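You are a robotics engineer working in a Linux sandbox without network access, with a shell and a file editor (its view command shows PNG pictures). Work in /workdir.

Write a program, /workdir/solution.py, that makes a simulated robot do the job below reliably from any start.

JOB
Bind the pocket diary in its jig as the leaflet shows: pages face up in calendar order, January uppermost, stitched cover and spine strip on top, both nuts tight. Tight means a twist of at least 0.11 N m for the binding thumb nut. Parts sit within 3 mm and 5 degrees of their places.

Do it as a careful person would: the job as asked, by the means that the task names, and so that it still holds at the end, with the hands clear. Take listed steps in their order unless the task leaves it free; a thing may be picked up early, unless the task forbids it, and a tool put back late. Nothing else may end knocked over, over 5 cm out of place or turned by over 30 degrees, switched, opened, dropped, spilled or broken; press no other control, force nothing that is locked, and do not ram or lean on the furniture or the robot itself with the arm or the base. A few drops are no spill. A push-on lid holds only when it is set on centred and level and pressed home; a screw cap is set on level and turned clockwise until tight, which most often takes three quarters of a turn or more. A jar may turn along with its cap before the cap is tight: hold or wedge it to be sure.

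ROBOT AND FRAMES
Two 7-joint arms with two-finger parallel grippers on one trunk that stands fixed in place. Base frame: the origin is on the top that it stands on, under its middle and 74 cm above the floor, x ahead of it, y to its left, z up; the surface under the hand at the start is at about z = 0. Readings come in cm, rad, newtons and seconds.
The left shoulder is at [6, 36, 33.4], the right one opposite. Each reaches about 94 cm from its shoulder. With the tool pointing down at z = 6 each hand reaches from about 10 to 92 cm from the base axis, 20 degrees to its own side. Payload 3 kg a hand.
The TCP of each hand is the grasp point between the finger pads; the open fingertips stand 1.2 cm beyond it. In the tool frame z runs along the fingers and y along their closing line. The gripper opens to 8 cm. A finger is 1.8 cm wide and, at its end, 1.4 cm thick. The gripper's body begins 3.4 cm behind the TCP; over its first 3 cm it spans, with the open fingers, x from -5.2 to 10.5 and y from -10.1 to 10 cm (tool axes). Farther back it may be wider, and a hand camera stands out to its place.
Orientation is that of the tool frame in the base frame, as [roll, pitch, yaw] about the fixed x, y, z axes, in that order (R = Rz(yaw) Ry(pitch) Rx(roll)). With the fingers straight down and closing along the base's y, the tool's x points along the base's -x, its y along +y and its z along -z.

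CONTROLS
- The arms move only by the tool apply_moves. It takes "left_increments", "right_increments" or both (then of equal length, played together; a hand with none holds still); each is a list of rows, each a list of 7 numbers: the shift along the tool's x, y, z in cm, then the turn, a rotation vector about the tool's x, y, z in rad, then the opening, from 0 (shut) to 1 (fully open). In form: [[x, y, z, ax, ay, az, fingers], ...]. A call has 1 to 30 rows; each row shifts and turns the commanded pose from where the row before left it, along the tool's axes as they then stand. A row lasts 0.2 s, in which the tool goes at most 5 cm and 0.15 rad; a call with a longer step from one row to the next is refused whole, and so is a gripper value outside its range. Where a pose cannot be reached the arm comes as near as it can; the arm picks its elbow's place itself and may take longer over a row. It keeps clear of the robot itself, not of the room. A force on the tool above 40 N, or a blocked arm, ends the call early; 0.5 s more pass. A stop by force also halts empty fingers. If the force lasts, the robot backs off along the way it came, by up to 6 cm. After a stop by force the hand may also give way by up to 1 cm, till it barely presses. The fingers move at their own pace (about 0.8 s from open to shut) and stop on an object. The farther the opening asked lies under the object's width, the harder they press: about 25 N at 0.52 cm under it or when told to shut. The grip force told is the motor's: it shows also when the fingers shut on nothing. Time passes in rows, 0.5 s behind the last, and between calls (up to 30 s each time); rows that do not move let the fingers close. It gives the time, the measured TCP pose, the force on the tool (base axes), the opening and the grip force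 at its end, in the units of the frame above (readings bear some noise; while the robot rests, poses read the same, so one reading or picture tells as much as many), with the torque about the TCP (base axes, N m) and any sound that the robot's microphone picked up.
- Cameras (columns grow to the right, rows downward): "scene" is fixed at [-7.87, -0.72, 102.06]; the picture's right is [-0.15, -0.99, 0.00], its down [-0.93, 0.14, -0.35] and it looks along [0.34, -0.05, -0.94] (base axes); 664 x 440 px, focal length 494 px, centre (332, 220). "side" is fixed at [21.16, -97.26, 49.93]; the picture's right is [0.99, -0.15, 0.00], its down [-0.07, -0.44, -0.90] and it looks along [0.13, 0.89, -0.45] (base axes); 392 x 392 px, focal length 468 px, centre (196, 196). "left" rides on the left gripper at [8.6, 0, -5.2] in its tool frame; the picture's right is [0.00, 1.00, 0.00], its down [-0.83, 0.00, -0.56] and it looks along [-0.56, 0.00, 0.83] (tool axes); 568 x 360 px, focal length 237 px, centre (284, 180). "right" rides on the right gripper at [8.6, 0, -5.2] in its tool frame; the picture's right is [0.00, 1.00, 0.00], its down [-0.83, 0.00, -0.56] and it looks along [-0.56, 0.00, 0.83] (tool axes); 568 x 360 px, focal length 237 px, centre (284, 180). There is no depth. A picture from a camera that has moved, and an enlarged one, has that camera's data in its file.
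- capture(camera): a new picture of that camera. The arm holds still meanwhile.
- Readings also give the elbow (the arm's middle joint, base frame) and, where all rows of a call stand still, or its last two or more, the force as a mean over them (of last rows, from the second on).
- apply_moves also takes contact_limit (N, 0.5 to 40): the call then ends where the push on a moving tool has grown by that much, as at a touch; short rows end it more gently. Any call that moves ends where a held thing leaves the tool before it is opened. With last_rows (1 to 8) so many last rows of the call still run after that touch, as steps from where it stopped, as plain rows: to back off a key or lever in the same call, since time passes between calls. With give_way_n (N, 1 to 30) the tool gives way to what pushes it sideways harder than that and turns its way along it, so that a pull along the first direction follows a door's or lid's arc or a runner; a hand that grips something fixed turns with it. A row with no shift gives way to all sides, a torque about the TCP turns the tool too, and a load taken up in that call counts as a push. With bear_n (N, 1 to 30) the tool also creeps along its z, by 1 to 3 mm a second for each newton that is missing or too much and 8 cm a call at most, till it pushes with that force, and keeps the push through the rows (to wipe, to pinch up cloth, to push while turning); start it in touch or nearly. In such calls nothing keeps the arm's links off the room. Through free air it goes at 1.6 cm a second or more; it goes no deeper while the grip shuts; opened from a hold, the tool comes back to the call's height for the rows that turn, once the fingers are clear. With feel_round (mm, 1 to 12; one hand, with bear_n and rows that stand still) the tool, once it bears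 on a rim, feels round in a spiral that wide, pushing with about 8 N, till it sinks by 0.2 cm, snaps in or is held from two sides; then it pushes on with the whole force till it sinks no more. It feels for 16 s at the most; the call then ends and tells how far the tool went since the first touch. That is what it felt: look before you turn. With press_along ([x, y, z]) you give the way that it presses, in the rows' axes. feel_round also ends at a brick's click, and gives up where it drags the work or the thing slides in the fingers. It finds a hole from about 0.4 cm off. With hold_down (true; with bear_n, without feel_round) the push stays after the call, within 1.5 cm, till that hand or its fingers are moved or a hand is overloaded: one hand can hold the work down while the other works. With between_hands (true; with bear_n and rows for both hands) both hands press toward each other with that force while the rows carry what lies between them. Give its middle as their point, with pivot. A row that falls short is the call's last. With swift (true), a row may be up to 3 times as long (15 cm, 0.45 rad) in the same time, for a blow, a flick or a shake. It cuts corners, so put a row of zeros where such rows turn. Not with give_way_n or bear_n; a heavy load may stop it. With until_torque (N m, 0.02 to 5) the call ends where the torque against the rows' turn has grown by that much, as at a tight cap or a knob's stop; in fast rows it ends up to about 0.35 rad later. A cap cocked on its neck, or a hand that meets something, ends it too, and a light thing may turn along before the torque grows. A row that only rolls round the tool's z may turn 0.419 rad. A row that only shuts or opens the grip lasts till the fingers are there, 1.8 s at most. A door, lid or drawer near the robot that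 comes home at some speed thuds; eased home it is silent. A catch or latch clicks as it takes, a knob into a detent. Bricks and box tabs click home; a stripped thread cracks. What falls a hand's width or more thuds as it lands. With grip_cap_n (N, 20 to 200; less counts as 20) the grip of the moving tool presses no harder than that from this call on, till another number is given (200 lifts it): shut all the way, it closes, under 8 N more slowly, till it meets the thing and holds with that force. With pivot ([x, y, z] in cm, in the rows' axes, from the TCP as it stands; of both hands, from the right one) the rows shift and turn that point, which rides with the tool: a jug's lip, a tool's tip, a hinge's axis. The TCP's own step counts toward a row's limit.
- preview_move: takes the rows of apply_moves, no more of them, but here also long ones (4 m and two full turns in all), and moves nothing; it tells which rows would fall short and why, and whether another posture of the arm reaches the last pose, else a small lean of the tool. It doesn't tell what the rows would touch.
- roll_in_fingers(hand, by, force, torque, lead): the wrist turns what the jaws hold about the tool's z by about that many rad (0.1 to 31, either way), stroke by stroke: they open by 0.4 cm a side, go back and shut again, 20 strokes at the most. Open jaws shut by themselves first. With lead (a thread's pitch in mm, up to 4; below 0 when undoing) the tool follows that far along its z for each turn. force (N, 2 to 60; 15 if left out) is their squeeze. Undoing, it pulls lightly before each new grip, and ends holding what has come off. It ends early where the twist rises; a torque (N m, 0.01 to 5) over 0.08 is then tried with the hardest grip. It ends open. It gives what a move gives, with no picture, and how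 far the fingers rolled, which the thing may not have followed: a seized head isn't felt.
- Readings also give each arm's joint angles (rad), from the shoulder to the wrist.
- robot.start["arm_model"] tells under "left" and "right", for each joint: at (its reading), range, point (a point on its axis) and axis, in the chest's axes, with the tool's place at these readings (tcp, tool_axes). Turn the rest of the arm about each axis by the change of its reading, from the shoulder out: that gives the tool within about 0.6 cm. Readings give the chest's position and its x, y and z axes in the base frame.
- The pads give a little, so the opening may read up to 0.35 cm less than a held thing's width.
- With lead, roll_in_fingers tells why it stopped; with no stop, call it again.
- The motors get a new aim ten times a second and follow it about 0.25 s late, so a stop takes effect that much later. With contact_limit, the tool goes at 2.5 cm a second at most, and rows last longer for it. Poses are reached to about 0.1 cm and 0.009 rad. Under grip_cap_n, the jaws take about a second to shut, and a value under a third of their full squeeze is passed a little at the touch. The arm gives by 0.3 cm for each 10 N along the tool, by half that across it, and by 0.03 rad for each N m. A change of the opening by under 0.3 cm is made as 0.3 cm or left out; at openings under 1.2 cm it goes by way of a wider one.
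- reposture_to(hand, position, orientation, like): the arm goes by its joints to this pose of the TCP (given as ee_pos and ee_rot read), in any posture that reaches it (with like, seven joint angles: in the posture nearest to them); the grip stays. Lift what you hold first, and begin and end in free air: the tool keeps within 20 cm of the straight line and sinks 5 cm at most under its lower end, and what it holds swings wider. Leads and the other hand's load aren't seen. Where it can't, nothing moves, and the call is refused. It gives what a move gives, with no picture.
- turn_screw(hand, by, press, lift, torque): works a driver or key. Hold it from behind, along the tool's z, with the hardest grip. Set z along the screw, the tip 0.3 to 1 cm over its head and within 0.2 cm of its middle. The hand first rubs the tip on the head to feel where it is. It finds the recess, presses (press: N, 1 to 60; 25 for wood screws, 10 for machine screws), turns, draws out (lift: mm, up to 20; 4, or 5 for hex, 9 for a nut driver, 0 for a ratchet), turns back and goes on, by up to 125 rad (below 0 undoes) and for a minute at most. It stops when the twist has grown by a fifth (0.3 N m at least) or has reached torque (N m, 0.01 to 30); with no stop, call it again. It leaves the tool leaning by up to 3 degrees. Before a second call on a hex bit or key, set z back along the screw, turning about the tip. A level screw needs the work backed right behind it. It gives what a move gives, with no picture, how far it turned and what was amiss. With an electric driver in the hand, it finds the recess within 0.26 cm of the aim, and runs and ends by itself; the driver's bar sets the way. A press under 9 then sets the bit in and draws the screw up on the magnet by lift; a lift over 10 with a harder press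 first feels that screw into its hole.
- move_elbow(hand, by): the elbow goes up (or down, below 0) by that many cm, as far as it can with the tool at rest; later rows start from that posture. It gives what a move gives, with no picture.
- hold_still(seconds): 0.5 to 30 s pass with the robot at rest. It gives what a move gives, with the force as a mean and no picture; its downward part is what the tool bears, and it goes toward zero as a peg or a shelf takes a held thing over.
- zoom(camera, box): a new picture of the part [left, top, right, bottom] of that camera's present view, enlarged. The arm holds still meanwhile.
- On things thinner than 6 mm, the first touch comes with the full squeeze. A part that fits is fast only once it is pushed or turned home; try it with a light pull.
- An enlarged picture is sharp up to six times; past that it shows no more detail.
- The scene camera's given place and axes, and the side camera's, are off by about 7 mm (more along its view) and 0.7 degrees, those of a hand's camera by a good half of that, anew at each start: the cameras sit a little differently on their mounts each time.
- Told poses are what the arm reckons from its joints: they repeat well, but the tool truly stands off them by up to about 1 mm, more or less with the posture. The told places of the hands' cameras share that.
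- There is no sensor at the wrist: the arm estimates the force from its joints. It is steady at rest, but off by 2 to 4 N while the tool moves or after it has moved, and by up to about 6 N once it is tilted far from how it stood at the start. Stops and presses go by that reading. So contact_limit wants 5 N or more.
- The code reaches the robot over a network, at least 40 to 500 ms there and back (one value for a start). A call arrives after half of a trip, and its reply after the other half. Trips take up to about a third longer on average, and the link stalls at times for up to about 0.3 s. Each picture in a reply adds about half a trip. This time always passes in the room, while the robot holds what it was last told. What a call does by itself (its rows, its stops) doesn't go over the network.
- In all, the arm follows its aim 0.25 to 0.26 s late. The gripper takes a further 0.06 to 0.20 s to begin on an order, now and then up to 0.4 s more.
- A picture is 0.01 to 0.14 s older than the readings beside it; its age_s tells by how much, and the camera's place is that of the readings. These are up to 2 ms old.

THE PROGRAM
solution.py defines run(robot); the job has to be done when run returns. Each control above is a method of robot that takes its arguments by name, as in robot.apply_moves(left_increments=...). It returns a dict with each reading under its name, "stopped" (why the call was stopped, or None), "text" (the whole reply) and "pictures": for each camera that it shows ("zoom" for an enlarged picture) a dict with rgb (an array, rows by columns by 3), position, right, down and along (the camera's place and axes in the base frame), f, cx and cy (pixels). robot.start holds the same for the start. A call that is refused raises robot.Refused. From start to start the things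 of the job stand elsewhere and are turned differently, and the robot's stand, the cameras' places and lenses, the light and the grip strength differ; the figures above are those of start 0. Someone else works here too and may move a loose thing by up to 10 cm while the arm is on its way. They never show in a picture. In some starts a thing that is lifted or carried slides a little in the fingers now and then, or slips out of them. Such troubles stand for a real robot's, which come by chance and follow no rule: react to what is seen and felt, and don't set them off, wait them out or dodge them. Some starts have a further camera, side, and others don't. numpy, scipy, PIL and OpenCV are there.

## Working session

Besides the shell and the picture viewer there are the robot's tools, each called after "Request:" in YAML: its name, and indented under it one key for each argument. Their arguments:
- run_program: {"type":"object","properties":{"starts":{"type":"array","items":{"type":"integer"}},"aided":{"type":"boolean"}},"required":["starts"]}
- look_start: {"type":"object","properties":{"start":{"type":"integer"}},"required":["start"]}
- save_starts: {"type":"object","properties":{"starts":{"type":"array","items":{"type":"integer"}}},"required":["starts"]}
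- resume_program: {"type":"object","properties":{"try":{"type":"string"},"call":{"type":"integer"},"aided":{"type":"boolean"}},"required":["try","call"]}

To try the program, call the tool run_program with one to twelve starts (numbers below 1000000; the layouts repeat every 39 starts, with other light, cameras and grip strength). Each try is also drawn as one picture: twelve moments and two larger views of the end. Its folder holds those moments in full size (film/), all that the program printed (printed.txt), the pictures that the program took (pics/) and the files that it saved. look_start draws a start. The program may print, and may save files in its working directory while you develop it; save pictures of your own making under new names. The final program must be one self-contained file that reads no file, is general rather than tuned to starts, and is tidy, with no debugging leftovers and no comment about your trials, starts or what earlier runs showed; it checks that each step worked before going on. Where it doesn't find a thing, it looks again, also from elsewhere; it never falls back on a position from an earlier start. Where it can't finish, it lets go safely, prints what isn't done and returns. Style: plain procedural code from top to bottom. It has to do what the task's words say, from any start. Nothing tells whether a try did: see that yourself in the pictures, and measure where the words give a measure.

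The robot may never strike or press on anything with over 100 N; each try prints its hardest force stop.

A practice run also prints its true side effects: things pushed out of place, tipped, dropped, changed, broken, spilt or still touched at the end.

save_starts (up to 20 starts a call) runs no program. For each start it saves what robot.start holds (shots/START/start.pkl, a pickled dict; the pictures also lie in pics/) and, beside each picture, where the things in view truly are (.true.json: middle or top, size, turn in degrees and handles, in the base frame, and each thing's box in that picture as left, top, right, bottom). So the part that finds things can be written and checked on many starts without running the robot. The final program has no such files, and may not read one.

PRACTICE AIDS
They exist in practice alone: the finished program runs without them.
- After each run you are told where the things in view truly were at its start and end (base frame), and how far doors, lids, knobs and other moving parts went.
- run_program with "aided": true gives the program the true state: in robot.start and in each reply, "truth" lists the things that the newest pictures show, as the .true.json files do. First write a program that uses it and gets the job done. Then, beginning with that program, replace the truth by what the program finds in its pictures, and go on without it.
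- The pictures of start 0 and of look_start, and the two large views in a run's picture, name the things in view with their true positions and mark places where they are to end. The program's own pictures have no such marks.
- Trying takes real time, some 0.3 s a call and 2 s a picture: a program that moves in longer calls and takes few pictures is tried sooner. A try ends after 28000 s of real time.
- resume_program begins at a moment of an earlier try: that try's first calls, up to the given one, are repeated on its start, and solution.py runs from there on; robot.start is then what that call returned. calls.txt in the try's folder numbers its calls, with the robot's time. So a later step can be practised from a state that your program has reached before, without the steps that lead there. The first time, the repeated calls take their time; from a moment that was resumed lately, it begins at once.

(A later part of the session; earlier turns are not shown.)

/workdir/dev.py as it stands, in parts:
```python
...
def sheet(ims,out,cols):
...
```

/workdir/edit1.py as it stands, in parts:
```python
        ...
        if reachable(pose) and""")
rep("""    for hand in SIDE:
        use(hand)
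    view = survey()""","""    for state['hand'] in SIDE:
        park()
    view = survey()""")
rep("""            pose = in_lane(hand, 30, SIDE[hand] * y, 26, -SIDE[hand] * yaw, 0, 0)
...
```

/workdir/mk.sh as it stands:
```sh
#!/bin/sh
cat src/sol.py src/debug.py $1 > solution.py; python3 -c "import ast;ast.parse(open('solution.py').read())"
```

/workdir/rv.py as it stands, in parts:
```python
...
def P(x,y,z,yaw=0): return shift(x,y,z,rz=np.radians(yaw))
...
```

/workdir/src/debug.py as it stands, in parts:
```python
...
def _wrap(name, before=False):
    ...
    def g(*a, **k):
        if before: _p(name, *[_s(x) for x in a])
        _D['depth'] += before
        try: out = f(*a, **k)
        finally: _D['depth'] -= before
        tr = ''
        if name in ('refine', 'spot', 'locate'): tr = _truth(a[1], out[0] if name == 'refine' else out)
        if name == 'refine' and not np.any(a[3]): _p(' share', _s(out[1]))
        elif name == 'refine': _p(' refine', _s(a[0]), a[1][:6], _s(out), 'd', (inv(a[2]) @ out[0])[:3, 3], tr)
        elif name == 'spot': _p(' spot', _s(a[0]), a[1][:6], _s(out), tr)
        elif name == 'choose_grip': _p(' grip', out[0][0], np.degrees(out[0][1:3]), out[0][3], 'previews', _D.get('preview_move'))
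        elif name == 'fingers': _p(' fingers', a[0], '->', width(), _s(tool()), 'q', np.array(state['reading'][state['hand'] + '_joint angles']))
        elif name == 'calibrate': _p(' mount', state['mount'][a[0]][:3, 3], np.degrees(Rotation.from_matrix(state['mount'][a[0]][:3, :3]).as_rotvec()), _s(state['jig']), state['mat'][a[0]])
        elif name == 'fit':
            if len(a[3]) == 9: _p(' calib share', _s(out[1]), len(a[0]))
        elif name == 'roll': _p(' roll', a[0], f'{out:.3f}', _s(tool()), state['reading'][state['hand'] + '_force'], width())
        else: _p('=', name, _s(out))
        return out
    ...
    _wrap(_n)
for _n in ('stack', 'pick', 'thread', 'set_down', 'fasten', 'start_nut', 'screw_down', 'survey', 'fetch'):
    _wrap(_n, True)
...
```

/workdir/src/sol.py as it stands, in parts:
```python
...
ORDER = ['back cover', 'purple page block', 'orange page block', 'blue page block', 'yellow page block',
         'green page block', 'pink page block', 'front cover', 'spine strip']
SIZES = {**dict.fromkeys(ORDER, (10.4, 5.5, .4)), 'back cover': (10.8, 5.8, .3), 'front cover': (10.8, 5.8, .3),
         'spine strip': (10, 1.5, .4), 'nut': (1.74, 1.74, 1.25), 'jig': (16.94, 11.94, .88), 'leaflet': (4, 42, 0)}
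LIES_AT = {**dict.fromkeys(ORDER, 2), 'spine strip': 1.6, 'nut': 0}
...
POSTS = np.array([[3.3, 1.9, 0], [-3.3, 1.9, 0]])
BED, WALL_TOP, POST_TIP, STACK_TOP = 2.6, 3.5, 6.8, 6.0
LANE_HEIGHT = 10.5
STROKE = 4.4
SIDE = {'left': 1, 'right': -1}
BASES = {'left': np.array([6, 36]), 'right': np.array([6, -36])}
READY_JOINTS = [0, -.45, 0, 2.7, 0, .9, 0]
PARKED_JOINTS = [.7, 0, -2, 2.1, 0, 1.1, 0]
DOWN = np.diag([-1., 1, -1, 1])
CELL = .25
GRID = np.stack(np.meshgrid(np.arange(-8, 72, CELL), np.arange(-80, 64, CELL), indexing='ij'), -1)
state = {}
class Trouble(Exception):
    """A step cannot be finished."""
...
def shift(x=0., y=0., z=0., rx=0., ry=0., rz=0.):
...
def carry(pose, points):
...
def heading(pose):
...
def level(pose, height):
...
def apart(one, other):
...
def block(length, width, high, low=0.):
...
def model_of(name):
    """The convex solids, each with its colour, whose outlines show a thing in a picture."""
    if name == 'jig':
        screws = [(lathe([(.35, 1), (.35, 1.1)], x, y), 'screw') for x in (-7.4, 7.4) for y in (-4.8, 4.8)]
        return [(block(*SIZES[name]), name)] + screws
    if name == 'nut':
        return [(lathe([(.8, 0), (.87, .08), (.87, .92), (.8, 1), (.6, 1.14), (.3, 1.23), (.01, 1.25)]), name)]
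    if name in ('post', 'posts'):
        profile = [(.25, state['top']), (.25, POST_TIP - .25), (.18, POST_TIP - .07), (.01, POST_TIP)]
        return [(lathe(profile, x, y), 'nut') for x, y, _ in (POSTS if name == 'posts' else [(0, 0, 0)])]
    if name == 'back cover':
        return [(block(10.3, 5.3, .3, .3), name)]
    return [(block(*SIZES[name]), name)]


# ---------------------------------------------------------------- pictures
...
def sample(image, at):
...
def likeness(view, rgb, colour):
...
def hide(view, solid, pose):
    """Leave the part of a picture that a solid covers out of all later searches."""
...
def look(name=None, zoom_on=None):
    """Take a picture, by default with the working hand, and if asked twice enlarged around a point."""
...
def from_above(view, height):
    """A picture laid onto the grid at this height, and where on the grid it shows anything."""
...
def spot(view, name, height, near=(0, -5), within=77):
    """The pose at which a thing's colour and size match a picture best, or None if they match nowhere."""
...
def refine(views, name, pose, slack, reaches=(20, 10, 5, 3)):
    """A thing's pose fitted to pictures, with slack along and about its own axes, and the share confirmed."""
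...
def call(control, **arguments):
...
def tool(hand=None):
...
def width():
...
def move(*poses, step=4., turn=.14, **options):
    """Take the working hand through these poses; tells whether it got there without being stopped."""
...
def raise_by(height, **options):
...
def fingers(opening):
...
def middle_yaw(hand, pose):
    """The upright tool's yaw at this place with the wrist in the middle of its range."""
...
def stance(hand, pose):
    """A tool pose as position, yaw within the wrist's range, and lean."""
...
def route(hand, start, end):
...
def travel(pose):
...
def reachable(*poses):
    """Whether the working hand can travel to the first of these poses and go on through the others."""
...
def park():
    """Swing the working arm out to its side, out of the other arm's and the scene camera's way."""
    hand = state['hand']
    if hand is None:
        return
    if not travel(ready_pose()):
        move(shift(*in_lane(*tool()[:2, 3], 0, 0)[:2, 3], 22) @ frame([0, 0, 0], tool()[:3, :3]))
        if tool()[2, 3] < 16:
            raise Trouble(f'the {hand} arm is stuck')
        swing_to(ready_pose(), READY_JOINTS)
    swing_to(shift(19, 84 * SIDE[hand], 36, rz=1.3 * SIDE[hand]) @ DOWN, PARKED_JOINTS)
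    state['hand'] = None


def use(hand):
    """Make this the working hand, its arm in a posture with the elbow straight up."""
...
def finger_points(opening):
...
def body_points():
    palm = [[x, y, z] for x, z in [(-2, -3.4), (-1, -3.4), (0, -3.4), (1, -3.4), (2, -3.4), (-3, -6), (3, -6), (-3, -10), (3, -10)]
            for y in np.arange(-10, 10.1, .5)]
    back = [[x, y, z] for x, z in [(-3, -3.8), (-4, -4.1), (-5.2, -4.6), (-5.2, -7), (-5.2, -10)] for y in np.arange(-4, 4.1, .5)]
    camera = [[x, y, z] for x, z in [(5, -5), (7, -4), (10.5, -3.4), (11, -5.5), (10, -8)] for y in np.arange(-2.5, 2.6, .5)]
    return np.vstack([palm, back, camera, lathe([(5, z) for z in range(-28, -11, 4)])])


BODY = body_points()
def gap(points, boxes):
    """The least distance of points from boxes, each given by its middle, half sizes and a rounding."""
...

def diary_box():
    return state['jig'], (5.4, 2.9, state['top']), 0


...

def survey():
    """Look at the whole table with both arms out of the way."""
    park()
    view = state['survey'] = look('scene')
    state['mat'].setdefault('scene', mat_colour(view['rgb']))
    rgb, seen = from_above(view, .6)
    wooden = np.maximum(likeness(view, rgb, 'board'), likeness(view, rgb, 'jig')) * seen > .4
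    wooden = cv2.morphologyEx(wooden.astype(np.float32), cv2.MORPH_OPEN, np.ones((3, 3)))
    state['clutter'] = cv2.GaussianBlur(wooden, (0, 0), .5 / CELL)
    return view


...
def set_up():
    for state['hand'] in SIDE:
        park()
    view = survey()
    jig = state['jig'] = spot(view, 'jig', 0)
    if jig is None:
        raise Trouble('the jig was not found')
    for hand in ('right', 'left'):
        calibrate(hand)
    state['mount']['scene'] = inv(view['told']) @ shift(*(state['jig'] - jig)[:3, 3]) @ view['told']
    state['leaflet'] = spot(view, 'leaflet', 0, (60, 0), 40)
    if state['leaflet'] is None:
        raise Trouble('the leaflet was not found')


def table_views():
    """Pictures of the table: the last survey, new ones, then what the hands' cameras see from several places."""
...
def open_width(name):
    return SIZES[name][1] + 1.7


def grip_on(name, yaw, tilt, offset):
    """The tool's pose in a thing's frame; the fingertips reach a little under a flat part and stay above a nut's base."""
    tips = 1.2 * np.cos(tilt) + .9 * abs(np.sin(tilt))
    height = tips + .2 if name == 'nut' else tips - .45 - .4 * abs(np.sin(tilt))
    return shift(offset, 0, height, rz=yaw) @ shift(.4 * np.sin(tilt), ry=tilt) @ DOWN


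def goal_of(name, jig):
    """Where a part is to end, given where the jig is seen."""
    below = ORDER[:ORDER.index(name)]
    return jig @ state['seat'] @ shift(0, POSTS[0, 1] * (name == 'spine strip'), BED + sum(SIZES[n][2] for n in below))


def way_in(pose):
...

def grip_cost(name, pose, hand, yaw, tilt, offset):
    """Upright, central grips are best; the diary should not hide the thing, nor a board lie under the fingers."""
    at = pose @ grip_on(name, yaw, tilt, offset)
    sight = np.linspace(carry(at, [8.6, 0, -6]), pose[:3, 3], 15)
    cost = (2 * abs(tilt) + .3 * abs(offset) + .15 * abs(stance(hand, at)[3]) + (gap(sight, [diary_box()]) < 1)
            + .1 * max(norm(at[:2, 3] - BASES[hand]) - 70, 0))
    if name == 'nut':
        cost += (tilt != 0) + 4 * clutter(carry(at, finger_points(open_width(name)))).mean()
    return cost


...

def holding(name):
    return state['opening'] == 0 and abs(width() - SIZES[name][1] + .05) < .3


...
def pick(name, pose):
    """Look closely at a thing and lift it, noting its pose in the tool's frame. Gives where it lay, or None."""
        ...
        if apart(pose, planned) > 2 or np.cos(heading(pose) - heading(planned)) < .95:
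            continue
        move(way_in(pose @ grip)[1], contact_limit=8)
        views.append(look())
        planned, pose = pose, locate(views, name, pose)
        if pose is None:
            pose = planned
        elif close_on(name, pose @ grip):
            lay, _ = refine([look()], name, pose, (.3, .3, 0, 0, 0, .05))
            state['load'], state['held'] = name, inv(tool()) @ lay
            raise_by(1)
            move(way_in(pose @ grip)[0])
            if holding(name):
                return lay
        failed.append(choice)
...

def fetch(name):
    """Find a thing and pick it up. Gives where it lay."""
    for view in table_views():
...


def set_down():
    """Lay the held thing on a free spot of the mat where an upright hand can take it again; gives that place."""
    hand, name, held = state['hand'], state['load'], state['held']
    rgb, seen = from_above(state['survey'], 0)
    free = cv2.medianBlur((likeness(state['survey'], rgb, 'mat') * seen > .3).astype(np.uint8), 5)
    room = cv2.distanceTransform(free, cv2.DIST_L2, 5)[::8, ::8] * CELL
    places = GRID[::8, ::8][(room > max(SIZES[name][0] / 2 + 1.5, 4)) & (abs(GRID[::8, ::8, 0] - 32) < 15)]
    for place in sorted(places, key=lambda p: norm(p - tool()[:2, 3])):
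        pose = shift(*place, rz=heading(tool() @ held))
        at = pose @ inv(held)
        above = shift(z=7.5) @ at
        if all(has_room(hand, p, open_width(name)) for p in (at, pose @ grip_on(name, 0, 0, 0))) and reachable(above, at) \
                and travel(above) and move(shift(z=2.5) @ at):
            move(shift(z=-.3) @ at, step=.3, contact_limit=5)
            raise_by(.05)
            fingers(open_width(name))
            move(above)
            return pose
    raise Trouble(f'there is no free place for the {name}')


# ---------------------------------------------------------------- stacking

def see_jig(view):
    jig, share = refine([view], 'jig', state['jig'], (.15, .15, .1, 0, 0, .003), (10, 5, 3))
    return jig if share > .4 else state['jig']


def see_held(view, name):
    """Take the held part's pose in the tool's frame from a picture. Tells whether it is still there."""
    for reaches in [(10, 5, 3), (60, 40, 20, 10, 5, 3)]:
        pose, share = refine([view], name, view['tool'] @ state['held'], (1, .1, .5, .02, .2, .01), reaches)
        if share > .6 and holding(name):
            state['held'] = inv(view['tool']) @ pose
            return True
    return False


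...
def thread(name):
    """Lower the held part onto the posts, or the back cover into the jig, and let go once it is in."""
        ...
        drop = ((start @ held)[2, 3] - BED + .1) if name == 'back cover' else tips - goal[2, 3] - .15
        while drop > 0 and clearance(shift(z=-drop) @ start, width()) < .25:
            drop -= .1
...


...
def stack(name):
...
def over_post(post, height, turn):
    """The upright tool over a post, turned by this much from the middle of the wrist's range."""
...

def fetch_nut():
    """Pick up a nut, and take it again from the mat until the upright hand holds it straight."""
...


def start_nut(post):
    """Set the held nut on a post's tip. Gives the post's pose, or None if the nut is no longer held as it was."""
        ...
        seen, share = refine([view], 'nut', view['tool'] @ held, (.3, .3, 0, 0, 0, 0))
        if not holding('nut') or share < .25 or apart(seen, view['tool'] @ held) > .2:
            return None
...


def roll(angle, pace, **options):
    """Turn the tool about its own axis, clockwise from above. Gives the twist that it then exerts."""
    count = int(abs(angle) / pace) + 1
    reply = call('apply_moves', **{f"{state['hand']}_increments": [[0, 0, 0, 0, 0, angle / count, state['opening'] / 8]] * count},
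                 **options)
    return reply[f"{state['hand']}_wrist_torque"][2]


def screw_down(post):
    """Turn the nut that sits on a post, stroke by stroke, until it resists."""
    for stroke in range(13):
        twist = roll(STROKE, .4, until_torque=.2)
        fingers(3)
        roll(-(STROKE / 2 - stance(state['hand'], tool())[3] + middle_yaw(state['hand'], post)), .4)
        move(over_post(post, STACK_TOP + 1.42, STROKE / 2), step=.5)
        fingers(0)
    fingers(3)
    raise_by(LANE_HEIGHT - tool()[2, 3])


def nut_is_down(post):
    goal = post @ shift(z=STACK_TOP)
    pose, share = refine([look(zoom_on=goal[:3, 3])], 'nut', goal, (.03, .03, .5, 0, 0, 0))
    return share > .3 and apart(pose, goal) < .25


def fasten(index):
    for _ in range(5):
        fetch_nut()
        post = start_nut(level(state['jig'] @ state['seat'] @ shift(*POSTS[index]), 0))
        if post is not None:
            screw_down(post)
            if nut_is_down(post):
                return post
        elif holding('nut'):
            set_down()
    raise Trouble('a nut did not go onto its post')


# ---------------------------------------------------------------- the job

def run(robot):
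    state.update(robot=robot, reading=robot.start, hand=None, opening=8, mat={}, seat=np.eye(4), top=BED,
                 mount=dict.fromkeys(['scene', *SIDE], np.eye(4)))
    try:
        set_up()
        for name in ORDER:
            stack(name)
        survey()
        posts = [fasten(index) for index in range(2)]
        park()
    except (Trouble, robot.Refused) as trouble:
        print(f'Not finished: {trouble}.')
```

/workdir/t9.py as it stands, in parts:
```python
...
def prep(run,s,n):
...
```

```bash
cd /workdir && cat > ed.py <<'E'
s=open('src/sol.py').read()
def rep(a,b):
    global s
    assert s.count(a)==1,(s.count(a),a)
    s=s.replace(a,b)
def cut(a,b,new):
    global s
    i=s.index(a); j=s.index(b,i) if b else len(s)
    s=s[:i]+new+s[j:]
def save(): open('src/sol.py','w').write(s)
E
cat > edit2.py <<'E'
exec(open('ed.py').read())
rep("PARKED_JOINTS = [.7, 0, -2, 2.1, 0, 1.1, 0]","PARKED_JOINTS = [.9, .15, -2.5, 2.15, .1, 1.1, 0]")
rep("STROKE = 4.4\n","STROKE, TIGHT = 4.4, .12\n")
rep("shift(19, 84 * SIDE[hand], 36, rz=1.3 * SIDE[hand])","shift(5, 86 * SIDE[hand], 35, rz=1.55 * SIDE[hand])")
rep("[(5, -5), (7, -4), (10.5, -3.4), (11, -5.5), (10, -8)]","[(5, -5), (7, -4.2), (10.5, -5), (11, -6), (10, -8)]")
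cut("def diary_box():","def survey():",'''def diary_box(top):
    return state['jig'], (5.4, 2.9, top), 0


def clutter(points):
    """How much of the boards, the strip rest and the jig lies under these points, from 0 to 1."""
    return sample(state['clutter'], ((points[None, :, :2] - GRID[0, 0]) / CELL)[..., ::-1])[0]


def clearance(pose, opening, top):
    """How far the hand at this pose stays from the leaflet, the camera mast, the arms' bases, the boards, the jig
    and a diary that is stacked up to this height."""
    jig, body = state['jig'], carry(pose, BODY)
    boxes = [(state['leaflet'] @ shift(-2.5, ry=.42), (0, 21, 30), 1),
             (np.eye(4), (0, 0, 6), 5), (shift(-2.5, 0, 12), (9, 2, 1), 1), (shift(2, ry=-.18), (0, 0, 60), 2.5),
             *[(shift(*base), (0, 0, 40), 8) for base in BASES.values()],
             *[(jig @ shift(end), (1.8, 3.6, WALL_TOP), 0) for end in (-4.8, 4.8)],
             *[(jig @ shift(*post), (0, 0, POST_TIP - .3), .3) for post in POSTS]]
    nuts = [(jig @ shift(*post), (0, 0, STACK_TOP + .4), .9) for post in POSTS if top > STACK_TOP - .1]
    return min(gap(carry(pose, finger_points(opening)), boxes), gap(body, [*boxes, *nuts, diary_box(top)]),
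               (body[:, 2] - 2.2 * (clutter(body) > .3)).min())


def strain(hand, pose, opening, top):
    """How awkward a tool pose is for want of room or reach; infinite where it cannot be taken."""
    wrist = norm(carry(pose, [0, 0, -20])[:2] - BASES[hand])
    room = clearance(pose, opening, top) if 25 < wrist < 81 else 0
    return 6 * max(.5 - room, 0) + .3 * max(31 - wrist, 0) + .1 * max(wrist - 70, 0) if room > .08 else np.inf


''')
rep("""    for state['hand'] in SIDE:
        park()
    view = survey()
""","""    for hand in SIDE:
        state['hand'] = hand
        park()
    view = survey()
""")
cut("def grip_on(","def goal_of(",'''def grip_on(name, yaw, tilt, offset):
    """The tool's pose in a thing's frame; the fingertips reach a little under a flat part and stay above a nut's base."""
    leaning = shift(.5 * np.sin(tilt), ry=tilt) @ DOWN
    tips, body = (-carry(leaning, points)[:, 2].min() for points in (finger_points(0), BODY))
    height = max(tips + .2, body + .12) if name == 'nut' else tips - .45 - .4 * abs(np.sin(tilt))
    return shift(offset, 0, height, rz=yaw) @ leaning


''')
cut("def grip_cost(","def holding(",'''def grip_cost(name, pose, hand, yaw, tilt, offset, direct):
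    """Upright, central grips are best, and direct ones, with which the hand can also put the thing in its place.
    The diary should not hide the thing, nor a board lie under the fingers."""
    grip = grip_on(name, yaw, tilt, offset)
    at, top = pose @ grip, STACK_TOP if direct and name == 'nut' else state['top']
    cost = max(strain(hand, between, open_width(name), top) for between in way_in(at))
    if not direct:
        cost += 2.5
    elif name != 'nut':
        cost += strain(hand, level(goal_of(name, state['jig']), POST_TIP - 1) @ grip, SIZES[name][1], top)
    elif tilt or not 36 < norm(state['jig'][:2, 3] - BASES[hand]) < 72:
        return np.inf
    if name == 'nut':
        cost += 4 * clutter(carry(at, finger_points(open_width(name)))).mean()
    hidden = gap(np.linspace(carry(at, [8.6, 0, -6]), pose[:3, 3], 15), [diary_box(top)]) < 1
    return cost + 2 * abs(tilt) + .3 * abs(offset) + .15 * abs(stance(hand, at)[3]) + hidden


def grips(name, tilts, step=15):
    """The ways to take a thing: hand, yaw, tilt, offset along it, and whether it goes directly to its place."""
    if name == 'nut':
        return product(SIDE, np.radians(range(0, 360, step)), np.radians(tilts), [0], [True, False])
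    return product(SIDE, [0, np.pi], np.radians(tilts), [0, -1.5, 1.5, -3.5, 3.5], [True, False])


def is_handy(name, pose):
    """Whether an upright hand could easily take a thing from here directly to its place."""
    return any(grip_cost(name, pose, *choice) < 1 for choice in grips(name, [0], 30) if choice[-1])


def choose_grip(name, pose, failed):
    """Take up the hand with the best grip that has room, reaches the thing and can take it on from there."""
    costs = {choice: grip_cost(name, pose, *choice) + failed.count(choice) for choice in grips(name, TILTS)}
    while min(costs.values()) < np.inf:
        choice = min(costs, key=lambda choice: costs[choice] + .5 * (choice[0] != state['hand']))
        costs[choice] = np.inf
        hand, grip = choice[0], grip_on(name, *choice[1:4])
        way = way_in(pose @ grip)
        onward = route(hand, way[0], way[0])[:1]
        if name != 'nut' and choice[-1]:
            goal = goal_of(name, state['jig'])
            onward = route(hand, way[0], level(goal, LANE_HEIGHT - 1) @ grip) + [goal @ grip]
        use(hand)
        if reachable(*way, way[0], *onward):
            return choice, grip
    raise Trouble(f'no hand reaches the {name}')


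''')
rep("SIDE = {'left'","TILTS = [0, 15, 28, 40, 48, 54, 58, -12, -20, -28]\nSIDE = {'left'")
rep("""def holding(name):
    return state['opening'] == 0 and""","""def holding(name):
    return state['opening'] == 0 and""")
rep("state['load'], state['held'] = name, inv(tool()) @ lay","state.update(load=name, held=inv(tool()) @ lay, direct=choice[-1])")
cut("def fetch(","def set_down(",'''def search(view, name, *area):
    """Where a thing lies loose in a picture, or None; the next search of that picture passes over it."""
    hide(view, block(30, 44, 0) + [15, 0, 0], state['leaflet'] @ shift(-2, ry=-1.1))
    for post in POSTS:
        hide(view, block(2.5, 2.5, POST_TIP + 1, STACK_TOP if name == 'nut' else POST_TIP), state['jig'] @ shift(*post))
    pose = spot(view, name, LIES_AT[name], *area)
    if pose is not None:
        hide(view, block(*np.add(SIZES[name], .5)), pose)
    return pose


def fetch(name):
    """Find a thing and pick it up. Gives where it lay."""
    for view in table_views():
        pose = search(view, name)
        lay = None if pose is None else pick(name, pose)
        if lay is not None:
            return lay
    raise Trouble(f'the {name} was not found or could not be picked up')


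''')
cut("def set_down(","# ---------------------------------------------------------------- stacking",'''def set_down():
    """Lay the held thing on a free spot of the mat where it is handy; gives that place."""
    hand, name, held = state['hand'], state['load'], state['held']
    rgb, seen = from_above(state['survey'], 0)
    free = cv2.medianBlur((likeness(state['survey'], rgb, 'mat') * seen > .3).astype(np.uint8), 5)
    room = cv2.distanceTransform(free, cv2.DIST_L2, 5)[::8, ::8] * CELL
    places = GRID[::8, ::8][(room > max(SIZES[name][0] / 2 + 1.5, 4)) & (abs(GRID[::8, ::8, 0] - 34) < 17)]
    for place in sorted(places, key=lambda p: norm(p - tool()[:2, 3])):
        pose = shift(*place, rz=heading(tool() @ held))
        at = pose @ inv(held)
        above = shift(z=7.5) @ at
        if min(norm(place - base) for base in BASES.values()) > 26 and is_handy(name, pose) \\
                and strain(hand, shift(z=.5) @ at, open_width(name), state['top']) < .6 and reachable(above, at) \\
                and travel(above) and move(shift(z=2.5) @ at):
            move(shift(z=-.3) @ at, step=.3, contact_limit=5)
            raise_by(.05)
            fingers(open_width(name))
            move(above)
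            hide(state['survey'], block(*SIZES[name]), pose)
            return pose
    raise Trouble(f'there is no free place for the {name}')


def take(name):
    """Pick up a thing, and take it again from the mat until the grip suits its place."""
    lay = fetch(name)
    for _ in range(5):
        offset = (state['held'] - inv(grip_on(name, 0, 0, 0)))[:3, 3]
        if state['direct'] and (name != 'nut' or abs(lay[2, 3]) < .01 and abs(offset[[0, 2]]).max() < .2):
            return
        lay = pick(name, set_down())
        if lay is None:
            lay = fetch(name)
    raise Trouble(f'the {name} could not be gripped well')


''')
rep("""        while drop > 0 and clearance(shift(z=-drop) @ start, width()) < .25:""","""        while drop > 0 and clearance(shift(z=-drop) @ start, width(), state['top']) < .25:""")
rep("""        fetch(name)
        thread(name)""","""        take(name)
        thread(name)""")
cut("def fetch_nut():","def start_nut(",'''def move_nuts_clear():
    """Take nuts that the finished diary would shut in to handier places."""
    view = dict(state['survey'], clear=state['survey']['clear'].copy())
    for _ in POSTS:
        pose = search(view, 'nut', state['jig'][:2, 3], 22)
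        if pose is not None and not is_handy('nut', pose) and pick('nut', pose) is not None:
            set_down()


''')
rep("share < .25 or apart(seen, view['tool'] @ held) > .2","share < .25 or apart(seen, view['tool'] @ held) > .3")
cut("def roll(","def nut_is_down(",'''def roll(angle, pace, **options):
    """Turn the tool about its own axis, clockwise from above. Tells whether it was stopped."""
    count = int(abs(angle) / pace) + 1
    rows = [[0, 0, 0, 0, 0, angle / count, state['opening'] / 8]] * count
    return bool(call('apply_moves', **{f"{state['hand']}_increments": rows}, **options)['stopped'])


def roll_to(turn):
    """Turn the upright tool till it stands this far from the middle of the wrist's range."""
    roll(stance(state['hand'], tool())[3] - middle_yaw(state['hand'], tool()) - turn, .4)


def grip_on_post(post):
    roll_to(STROKE / 2)
    move(over_post(post, STACK_TOP + 1.42, STROKE / 2), step=.5)
    fingers(0)


def screw_down(post, free_strokes):
    """Turn the gripped nut stroke by stroke. Tells whether it came to resist three short, slow turns in a row."""
    for stroke in range(free_strokes + 7):
        if stroke:
            grip_on_post(post)
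        tight = stroke >= free_strokes and holding('nut') and all(roll(.23, .04, until_torque=TIGHT) for _ in range(3))
        roll_to(-STROKE / 2)
        fingers(3)
        if tight:
            break
    raise_by(LANE_HEIGHT - tool()[2, 3])
    return tight


''')
cut("def fasten(",None,'''def fasten(index):
    """Screw a nut down on a post. Gives the hand that did it and the post's pose."""
    for _ in range(5):
        take('nut')
        post = start_nut(level(state['jig'] @ state['seat'] @ shift(*POSTS[index]), 0))
        if post is not None:
            screw_down(post, 8)
            if nut_is_down(post):
                return state['hand'], post
        elif holding('nut'):
            set_down()
        survey()
    raise Trouble('a nut did not go onto its post')


def check_tight(hand, post):
    use(hand)
    state['opening'] = 3
    if not travel(over_post(post, LANE_HEIGHT, STROKE / 2)):
        raise Trouble('a nut could not be reached to check it')
    grip_on_post(post)
    if not (screw_down(post, 0) and nut_is_down(post)):
        raise Trouble('a nut is not known to be tight')


# ---------------------------------------------------------------- the job

def withdraw():
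    """Put down whatever is held and take the hand away."""
    if state['hand'] and state['load'] and holding(state['load']):
        try:
            set_down()
        except Trouble:
            raise_by(-tool()[2, 3], step=.5, contact_limit=5)
            fingers(open_width(state['load']))
    park()


def run(robot):
    state.update(robot=robot, reading=robot.start, hand=None, load=None, opening=8, mat={}, seat=np.eye(4), top=BED,
                 mount=dict.fromkeys(['scene', *SIDE], np.eye(4)))
    try:
        set_up()
        stack(ORDER[0])
        move_nuts_clear()
        for name in ORDER[1:]:
            stack(name)
        survey()
        for hand, post in reversed([fasten(index) for index in range(len(POSTS))]):
            check_tight(hand, post)
        print('The diary is bound and both nuts are tight.')
    except (Trouble, robot.Refused) as trouble:
        print(f'Not finished: {trouble}.')
    try:
        withdraw()
    except (Trouble, robot.Refused) as trouble:
        print(f'The hand was not taken away: {trouble}.')
''')
save()
E
python3 edit2.py && sed -i "s/        elif name == 'roll': .*/        elif name == 'roll':\n            if 'until_torque' in k: _p(' probe', out)/; s/out\[0\]\[3\], 'previews'/out[0][3:], 'previews'/; s/'survey', 'fetch')/'survey', 'fetch', 'check_tight', 'move_nuts_clear')/" src/debug.py && ./mk.sh && cat > t11.py <<'E'
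from t9 import *
import time
for s,n,name,p,top in ((1,123,'nut',P(42.6,-15.75,0),2.9),(1,123,'nut',P(42.6,-15.75,0),6),(23,119,'nut',P(30.75,-4.75,1),6),(6,96,'nut',P(17,-34,0),6),(14,1,'orange page block',P(10.4,22.4,2,-83),3.3)):
    prep(21,s,n); state['top']=top; t=time.time()
    C={c:grip_cost(name,p,*c) for c in grips(name,TILTS)}
    print(s,time.time()-t,is_handy(name,p),sum(v<99 for v in C.values()))
    for c in sorted(C,key=C.get)[:4]: print('  ',c[0],np.degrees(c[1:3]),c[3:],round(C[c],2))
for t in TILTS: print(t,grip_on('nut',0,np.radians(t),0)[:3,3],grip_on(ORDER[1],0,np.radians(t),0)[:3,3])
E
python3 t11.py
```

```text
1 5.602872610092163 False 4
   left [ 30. -12.] (0, False) 3.11
   right [ 30. -12.] (0, False) 3.11
   right [ 15. -12.] (0, False) 3.96
   left [ 15. -12.] (0, False) 3.96
1 5.3103954792022705 False 0
   left [0. 0.] (0, True) inf
   left [0. 0.] (0, False) inf
   left [ 0. 15.] (0, True) inf
   left [ 0. 15.] (0, False) inf
23 6.232808351516724 False 13
   left [ 75. -20.] (0, False) 7.94
   right [ 75. -20.] (0, False) 7.94
   left [ 75. -12.] (0, False) 8.14
   right [ 75. -12.] (0, False) 8.14
6 2.947631597518921 False 0
   left [0. 0.] (0, True) inf
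   left [0. 0.] (0, False) inf
   left [ 0. 15.] (0, True) inf
   left [ 0. 15.] (0, False) inf
14 1.924377202987671 True 66
   right [180.   0.] (0, True) 0.25
   right [180. -12.] (0, True) 0.67
   right [180.   0.] (1.5, True) 0.7
   right [180. -20.] (0, True) 0.95
0 [0.  0.  1.4] [0.   0.   0.75]
15 [0.129 0.    1.592] [0.129 0.    0.839]
28 [0.235 0.    1.682] [0.235 0.    0.844]
40 [0.321 0.    1.698] [0.321 0.    0.791]
48 [0.372 0.    1.672] [0.372 0.    0.725]
54 [0.405 0.    1.633] [0.405 0.    0.66 ]
58 [0.424 0.    2.092] [0.424 0.    0.61 ]
-12 [-0.104  0.     1.561] [-0.104  0.     0.828]
-20 [-0.171  0.     1.635] [-0.171  0.     0.849]
-28 [-0.235  0.     1.682] [-0.235  0.     0.844]
```

```bash
cd /workdir && python3 - <<'E'
from t9 import *
ims=[]
for s,n in ((6,96),(14,1)):
    V=prep(21,s,n); v=V[n]
    ims.append(cv2.resize(v['rgb'][120:400,100:600].astype(np.uint8),None,fx=1.6,fy=1.6,interpolation=cv2.INTER_CUBIC))
sheet(ims,'view/a.png',2)
E
```

```text
(no output)
```

View /workdir/view/a.png

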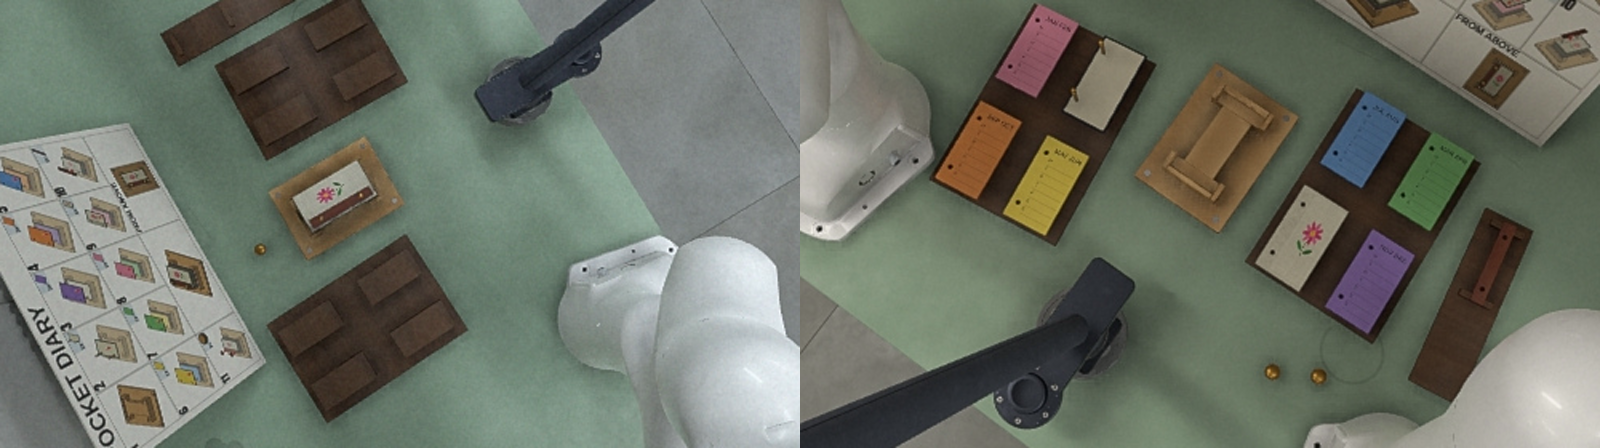

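```bash
cd /workdir && python3 - <<'E'
from t9 import *
V=prep(21,6,96); v=V[96]
rgb,seen=from_above(v,0)
im=np.ascontiguousarray(rgb[int(8/CELL):int(58/CELL),int(20/CELL):int(80/CELL)][::-1,::-1]).astype(np.uint8)
im=cv2.resize(im,None,fx=3,fy=3,interpolation=cv2.INTER_CUBIC)
cv2.circle(im,(int(36*12),int(44*12)),int(10.4*12),(255,0,0),1)
sheet([im],'view/a.png',1)
E
```

```text
(no output)
```

View /workdir/view/a.png

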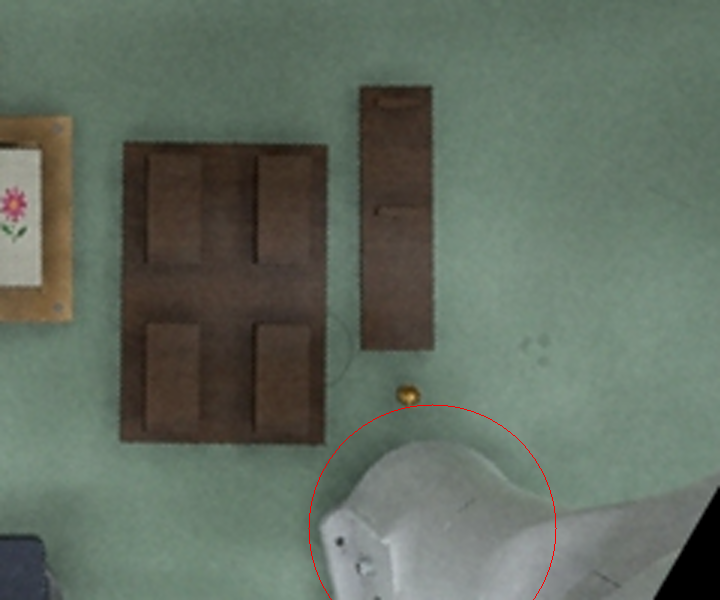

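```bash
cd /workdir && cat > edit3.py <<'E'
exec(open('ed.py').read())
rep("    return SIZES[name][1] + 1.7\n","    return SIZES[name][1] + (1.7 if name == 'nut' else 2.1)\n")
rep("""    return product(SIDE, [0, np.pi], np.radians(tilts), [0, -1.5, 1.5, -3.5, 3.5], [True, False])
""","""    if name == 'back cover':
        return product(SIDE, [0, np.pi], [0], [0], [True, False])
    return [*product(SIDE, [0, np.pi], np.radians(tilts), [0, -1.5, 1.5], [True]),
            *product(SIDE, np.radians([0, 180, -22, 22, 158, 202]), np.radians(tilts), [0, -2, 2, -3.6, 3.6], [False])]
""")
rep("""        cost += 4 * clutter(carry(at, finger_points(open_width(name)))).mean()
""","""        cost += 4 * clutter(carry(at, finger_points(open_width(name)))).mean()
    else:
        cost += 5 * abs(np.sin(yaw))
""")
rep("""            lay, _ = refine([look()], name, pose, (.3, .3, 0, 0, 0, .05))
""","""            skew = 0 if name == 'nut' else np.arctan(np.tan(choice[1]))
            squared = pose @ shift(choice[3], rz=skew) @ shift(-choice[3])
            lay, _ = refine([look()], name, squared, (.3, .3, 0, 0, 0, .05))
""")
rep("    hand, name, held = state['hand'], state['load'], state['held']\n    rgb","    hand, name, held = state['hand'], state['load'], state['held']\n    rgb")
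save()
E
python3 edit3.py && ./mk.sh && sed -i 's/P(10.4,22.4,2,-83)/P(10.4,22.4,2,7)/; /^for t in TILTS/d; s/for s,n,name,p,top in (.*(14,1,/for s,n,name,p,top in ((14,1,/; s/,3.3)):/,3.3),):/' t11.py && python3 t11.py; nproc
```

```text
14 1.975644588470459 False 23
   right [-22.  15.] (2, False) 5.54
   right [-22.  40.] (0, False) 5.81
   right [-22.  28.] (2, False) 5.99
   right [ 0. 40.] (3.6, False) 6.03
2
```

Request:
run_program:
  starts: [1,14,38,28,33,30,37,7,19,34,13,29]
  aided: true

```text
start 1: the program ran to its end; ended at 25 s after 8 calls; force stops 0; side effects: none; picture: runs/028_start1/film.png
truly, at the start (base frame, cm): back cover middle [33.9, 1.4, 4.1], turned -99.0 degrees; purple page block middle [22.1, -38.6, 2.2], turned -88.0 degrees; orange page block middle [21.7, 12.5, 2.2], turned -99.0 degrees; blue page block middle [35.6, -29.2, 2.2], turned -88.0 degrees; yellow page block middle [20.3, 3.6, 2.2], turned -99.0 degrees; green page block middle [35.9, -38.2, 2.2], turned -88.0 degrees; pink page block middle [35.3, 10.3, 2.2], turned -99.0 degrees; stitched front cover middle [21.8, -29.7, 2.2], turned -88.0 degrees; spine strip middle [27.3, -52.2, 1.8], turned -107.0 degrees; binding thumb nut middle [42.6, -15.8, 0.6], turned 33.0 degrees; binding thumb nut middle [20.8, -21.0, 0.6], turned 60.0 degrees; leaflet middle [60.0, -27.7, 13.3], turned -76.0 degrees; gathering board middle [28.9, -33.9, 1.0], turned -88.0 degrees; strip rest middle [22.5, -50.7, 0.8], turned -107.0 degrees; gathering board middle [27.8, 6.9, 1.0], turned -99.0 degrees
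truly, at the end (base frame, cm): back cover middle [33.9, 1.4, 4.1], turned -99.0 degrees; purple page block middle [22.1, -38.6, 2.2], turned -88.0 degrees; orange page block middle [21.7, 12.5, 2.2], turned -99.0 degrees; blue page block middle [35.6, -29.2, 2.2], turned -88.0 degrees; yellow page block middle [20.3, 3.6, 2.2], turned -99.0 degrees; green page block middle [35.9, -38.2, 2.2], turned -88.0 degrees; pink page block middle [35.3, 10.3, 2.2], turned -99.0 degrees; stitched front cover middle [21.8, -29.7, 2.2], turned -88.0 degrees; spine strip middle [27.3, -52.2, 1.8], turned -107.0 degrees; binding thumb nut middle [42.6, -15.8, 0.6], turned 33.0 degrees; binding thumb nut middle [20.8, -21.0, 0.6], turned 60.0 degrees
15s c4  survey
15s c5  = survey v1
15s c5   spot v1 jig [31.00 -14.50 0.00 y0.0 l0.0] 
Not finished: it found no way there; nothing moved.
real 34 {'n': 1, 't0': 1798132334, 'depth': 0, 'calls': 8, 'apply_moves': 3, 't_apply_moves': 12, 'reposture_to': 3, 't_reposture_to': 15, 'capture': 1, 't_capture': 4} cpu 2

start 14: the program ran to its end; ended at 911 s after 491 calls; force stops 0; side effects: none; picture: runs/028_start14/film.png
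truly, at the start (base frame, cm): back cover middle [24.9, 15.0, 4.1], turned -83.0 degrees; purple page block middle [23.1, -23.0, 2.2], turned -88.0 degrees; orange page block middle [10.1, 22.3, 2.2], turned -83.0 degrees; blue page block middle [36.7, -13.6, 2.2], turned -88.0 degrees; yellow page block middle [11.2, 13.3, 2.2], turned -83.0 degrees; green page block middle [36.9, -22.6, 2.2], turned -88.0 degrees; pink page block middle [23.7, 24.0, 2.2], turned -83.0 degrees; stitched front cover middle [22.9, -14.1, 2.2], turned -88.0 degrees; spine strip middle [32.9, -33.4, 1.8], turned -83.0 degrees; binding thumb nut middle [8.7, -19.7, 0.6], turned 39.0 degrees; binding thumb nut middle [11.2, -24.1, 0.6], turned 80.0 degrees; leaflet middle [58.2, -10.3, 13.3], turned -91.0 degrees; gathering board middle [29.9, -18.4, 1.0], turned -88.0 degrees; strip rest middle [27.9, -34.0, 0.8], turned -83.0 degrees; cotton reel middle [62.6, -50.0, 2.8], turned -90.0 degrees; cotton reel middle [57.6, -57.0, 2.8], turned -90.0 degrees
truly, at the end (base frame, cm): back cover middle [26.6, 0.0, 4.7], turned -91.0 degrees; purple page block middle [26.6, 0.0, 3.1], turned -91.0 degrees; orange page block middle [26.5, 0.0, 3.5], turned -91.0 degrees; blue page block middle [26.5, 0.0, 3.9], turned -91.0 degrees; yellow page block middle [26.6, 0.0, 4.3], turned -91.0 degrees; green page block middle [26.6, 0.0, 4.7], turned -91.0 degrees; pink page block middle [26.6, 0.0, 5.1], turned -91.0 degrees; stitched front cover middle [26.6, 0.0, 5.4], turned -91.0 degrees; spine strip middle [26.6, 1.9, 5.8], turned -91.0 degrees; binding thumb nut middle [29.9, 1.9, 6.6], turned 158.0 degrees; binding thumb nut middle [26.3, -0.2, 6.2], turned 165.0 degrees
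ngers 0 -> 1.66 [29.89 1.79 7.42 y26.0 l0.3] q [ 0.67  0.21  0.25  2.65 -0.19  0.29  1.55]
836s c457     fingers 3 -> 2.99 [29.95 1.74 7.45 y133.8 l0.2] q [-0.23  0.46  1.02  2.59 -0.95  0.48 -2.31]
841s c460     fingers 0 -> 1.66 [29.89 1.86 7.38 y25.3 l0.4] q [ 0.66  0.21  0.27  2.66 -0.18  0.29  1.53]
846s c462     fingers 3 -> 2.99 [29.91 1.74 7.46 y134.1 l0.3] q [-0.21  0.45  1.01  2.59 -0.93  0.48 -2.32]
852s c465     fingers 0 -> 1.66 [29.88 1.78 7.43 y25.8 l0.6] q [ 0.67  0.21  0.26  2.65 -0.17  0.3   1.54]
856s c467     fingers 3 -> 2.99 [29.92 1.76 7.46 y133.3 l0.1] q [-0.22  0.45  1.01  2.59 -0.93  0.48 -2.34]
862s c470     fingers 0 -> 1.66 [29.85 1.84 7.39 y25.4 l0.2] q [ 0.67  0.21  0.25  2.66 -0.19  0.28  1.55]
867s c472     fingers 3 -> 2.99 [29.98 1.77 7.46 y133.7 l0.3] q [-0.22  0.45  1.01  2.59 -0.93  0.48 -2.33]
873s c475     fingers 0 -> 1.66 [29.90 1.84 7.32 y25.7 l0.2] q [ 0.67  0.21  0.25  2.66 -0.18  0.29  1.53]
877s c477     fingers 3 -> 2.99 [29.94 1.72 7.41 y133.8 l0.3] q [-0.2   0.45  1.    2.59 -0.93  0.48 -2.33]
883s c480     fingers 0 -> 1.66 [29.83 1.82 7.44 y26.0 l0.3] q [ 0.68  0.21  0.25  2.66 -0.17  0.28  1.54]
883s c481       ! apply_moves stopped in row 2 (left hand): the torque grew by t  [29.81, 1.83, 7.44] F [-1.1, 0.5, -0.4] w 1.66 q 
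884s c481     probe True
884s c482       ! apply_moves stopped in row 3 (left hand): the torque grew by t  [29.81, 1.85, 7.43] F [-1.6, 0.1, -0.5] w 1.66 q 
886s c482     probe True
886s c483       ! apply_moves stopped in row 3 (left hand): the torque grew by t  [29.83, 1.87, 7.42] F [-0.2, -0.2, 0.1] w 1.66 q 
887s c483     probe True
891s c485     fingers 3 -> 2.99 [29.79 1.87 7.47 y134.1 l0.4] q [-0.2   0.43  1.    2.6  -0.91  0.46 -2.34]
892s c486   = screw_down True
892s c487    refine (v123) nut ([29.94 1.74 6.11 y-0.1 l0.0],0.62) d [0.02 0.02 0.11] T[29.9, 1.9] z6.0 y248 l0
892s c487  = fasten (left,[29.92 1.72 0.00 y-0.1 l0.0])
892s c487  fasten 1
892s c487   fetch nut
892s c487     spot v112 nut None 
892s c487    survey
911s c491    = survey v124
911s c491     spot v124 nut [27.75 0.25 0.00 y0.0 l0.0] T[26.3, -0.2] z5.6 y255 l180
911s c491    pick nut [27.75 0.25 0.00 y0.0 l0.0]
Not finished: no hand reaches the nut.
real 1622 {'n': 124, 't0': 1798132336, 'depth': 0, 'calls': 491, 'apply_moves': 299, 't_apply_moves': 1136, 'reposture_to': 20, 't_reposture_to': 109, 'capture': 112, 't_capture': 195, 'preview_move': 48, 't_preview_move': 78, 'zoom': 12, 't_zoom': 18} cpu 75

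start 38: the program ran to its end; ended at 1124 s after 658 calls; force stops 0; side effects: none; picture: runs/028_start38/film.png
truly, at the start (base frame, cm): back cover middle [36.5, 15.8, 4.1], turned -105.0 degrees; purple page block middle [19.6, -20.9, 2.2], turned -93.0 degrees; orange page block middle [25.6, 28.2, 2.2], turned -105.0 degrees; blue page block middle [33.9, -12.7, 2.2], turned -93.0 degrees; yellow page block middle [23.2, 19.5, 2.2], turned -105.0 degrees; green page block middle [33.4, -21.7, 2.2], turned -93.0 degrees; pink page block middle [38.9, 24.6, 2.2], turned -105.0 degrees; stitched front cover middle [20.1, -12.0, 2.2], turned -93.0 degrees; spine strip middle [31.6, -35.4, 1.8], turned -73.0 degrees; binding thumb nut middle [43.1, -12.3, 0.6], turned 4.0 degrees; binding thumb nut middle [42.1, -4.9, 0.6], turned 92.0 degrees; leaflet middle [58.0, -2.4, 13.3], turned -94.0 degrees; gathering board middle [31.0, 22.0, 1.0], turned -105.0 degrees
truly, at the end (base frame, cm): back cover middle [26.6, 0.0, 4.7], turned -90.0 degrees; purple page block middle [26.6, 0.1, 3.1], turned -90.0 degrees; orange page block middle [26.5, 0.1, 3.5], turned -90.0 degrees; blue page block middle [26.5, 0.1, 3.9], turned -90.0 degrees; yellow page block middle [26.6, 0.1, 4.3], turned -90.0 degrees; green page block middle [26.5, 0.1, 4.7], turned -90.0 degrees; pink page block middle [26.5, 0.1, 5.1], turned -90.0 degrees; stitched front cover middle [26.5, 0.1, 5.4], turned -90.0 degrees; spine strip middle [26.5, 2.0, 5.8], turned -90.0 degrees; binding thumb nut middle [29.9, 1.9, 6.6], turned 20.0 degrees; binding thumb nut middle [23.3, 1.9, 6.6], turned 152.0 degrees
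False
1057s c627     fingers 3 -> 2.99 [23.19 1.91 7.49 y125.4 l0.2] q [ 0.45  0.17  0.57  2.76 -0.38  0.26 -2.72]
1062s c630     fingers 0 -> 1.7 [23.15 1.94 7.35 y17.4 l0.1] q [ 1.22  0.14 -0.1   2.77  0.06  0.23  1.37]
1064s c631     probe False
1069s c633     fingers 3 -> 3.02 [23.18 1.95 7.37 y125.4 l0.1] q [ 0.41  0.18  0.6   2.76 -0.41  0.26 -2.69]
1074s c636     fingers 0 -> 1.69 [23.17 1.94 7.46 y17.2 l0.1] q [ 1.21  0.14 -0.1   2.77  0.05  0.23  1.36]
1074s c637       ! apply_moves stopped in row 2 (left hand): the torque grew by t  [23.19, 1.93, 7.46] F [-0.8, -1.2, -0.3] w 1.7 q 
1075s c637     probe True
1075s c638       ! apply_moves stopped in row 2 (left hand): the torque grew by t  [23.19, 1.92, 7.46] F [1.5, 0.2, 0.6] w 1.7 q 
1077s c638     probe True
1077s c639       ! apply_moves stopped in row 2 (left hand): the torque grew by t  [23.2, 1.92, 7.46] F [0.1, 1.0, 1.4] w 1.7 q 
1078s c639     probe True
1082s c641     fingers 3 -> 3.02 [23.19 1.98 7.46 y125.7 l0.1] q [ 0.41  0.17  0.6   2.76 -0.39  0.26 -2.71]
1084s c642   = screw_down True
1084s c643    refine (v166) nut ([23.18 1.94 5.89 y-0.1 l0.0],0.64) d [ 0.01  0.01 -0.11] T[23.2, 1.8] z6.0 y245 l0
1084s c643  = fasten (left,[23.16 1.93 -0.00 y-0.1 l0.0])
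1084s c643  check_tight left [23.16 1.93 -0.00 y-0.1 l0.0]
1097s c648    fingers 0 -> 1.69 [23.18 1.90 7.39 y17.9 l0.3] q [ 0.73  0.15  0.32  2.77 -0.2   0.23  1.56]
1097s c648   screw_down [23.16 1.93 -0.00 y-0.1 l0.0] 0
1097s c649       ! apply_moves stopped in row 2 (left hand): the torque grew by t  [23.2, 1.91, 7.39] F [0.0, 0.2, 1.5] w 1.69 q 
1098s c649     probe True
1098s c650       ! apply_moves stopped in row 3 (left hand): the torque grew by t  [23.2, 1.91, 7.39] F [0.1, 0.3, -0.9] w 1.69 q 
1100s c650     probe True
1100s c651       ! apply_moves stopped in row 3 (left hand): the torque grew by t  [23.22, 1.92, 7.39] F [0.5, 0.9, 1.9] w 1.69 q 
1101s c651     probe True
1105s c653     fingers 3 -> 3.02 [23.26 1.97 7.43 y125.8 l0.1] q [-0.15  0.36  1.06  2.7  -0.92  0.4  -2.33]
1106s c654   = screw_down True
1106s c655    refine (v167) nut ([23.18 1.94 6.02 y-0.1 l0.0],0.29) d [0.02 0.01 0.02] T[23.3, 1.9] z6.0 y242 l0
Not finished: a nut is not known to be tight.
real 2177 {'n': 167, 't0': 1798132451, 'depth': 0, 'calls': 658, 'apply_moves': 445, 't_apply_moves': 1697, 'reposture_to': 16, 't_reposture_to': 89, 'capture': 145, 't_capture': 213, 'preview_move': 30, 't_preview_move': 47, 'zoom': 22, 't_zoom': 33} cpu 89

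start 28: the program ran to its end; ended at 1001 s after 582 calls; force stops 0; side effects: none; picture: runs/028_start28/film.png
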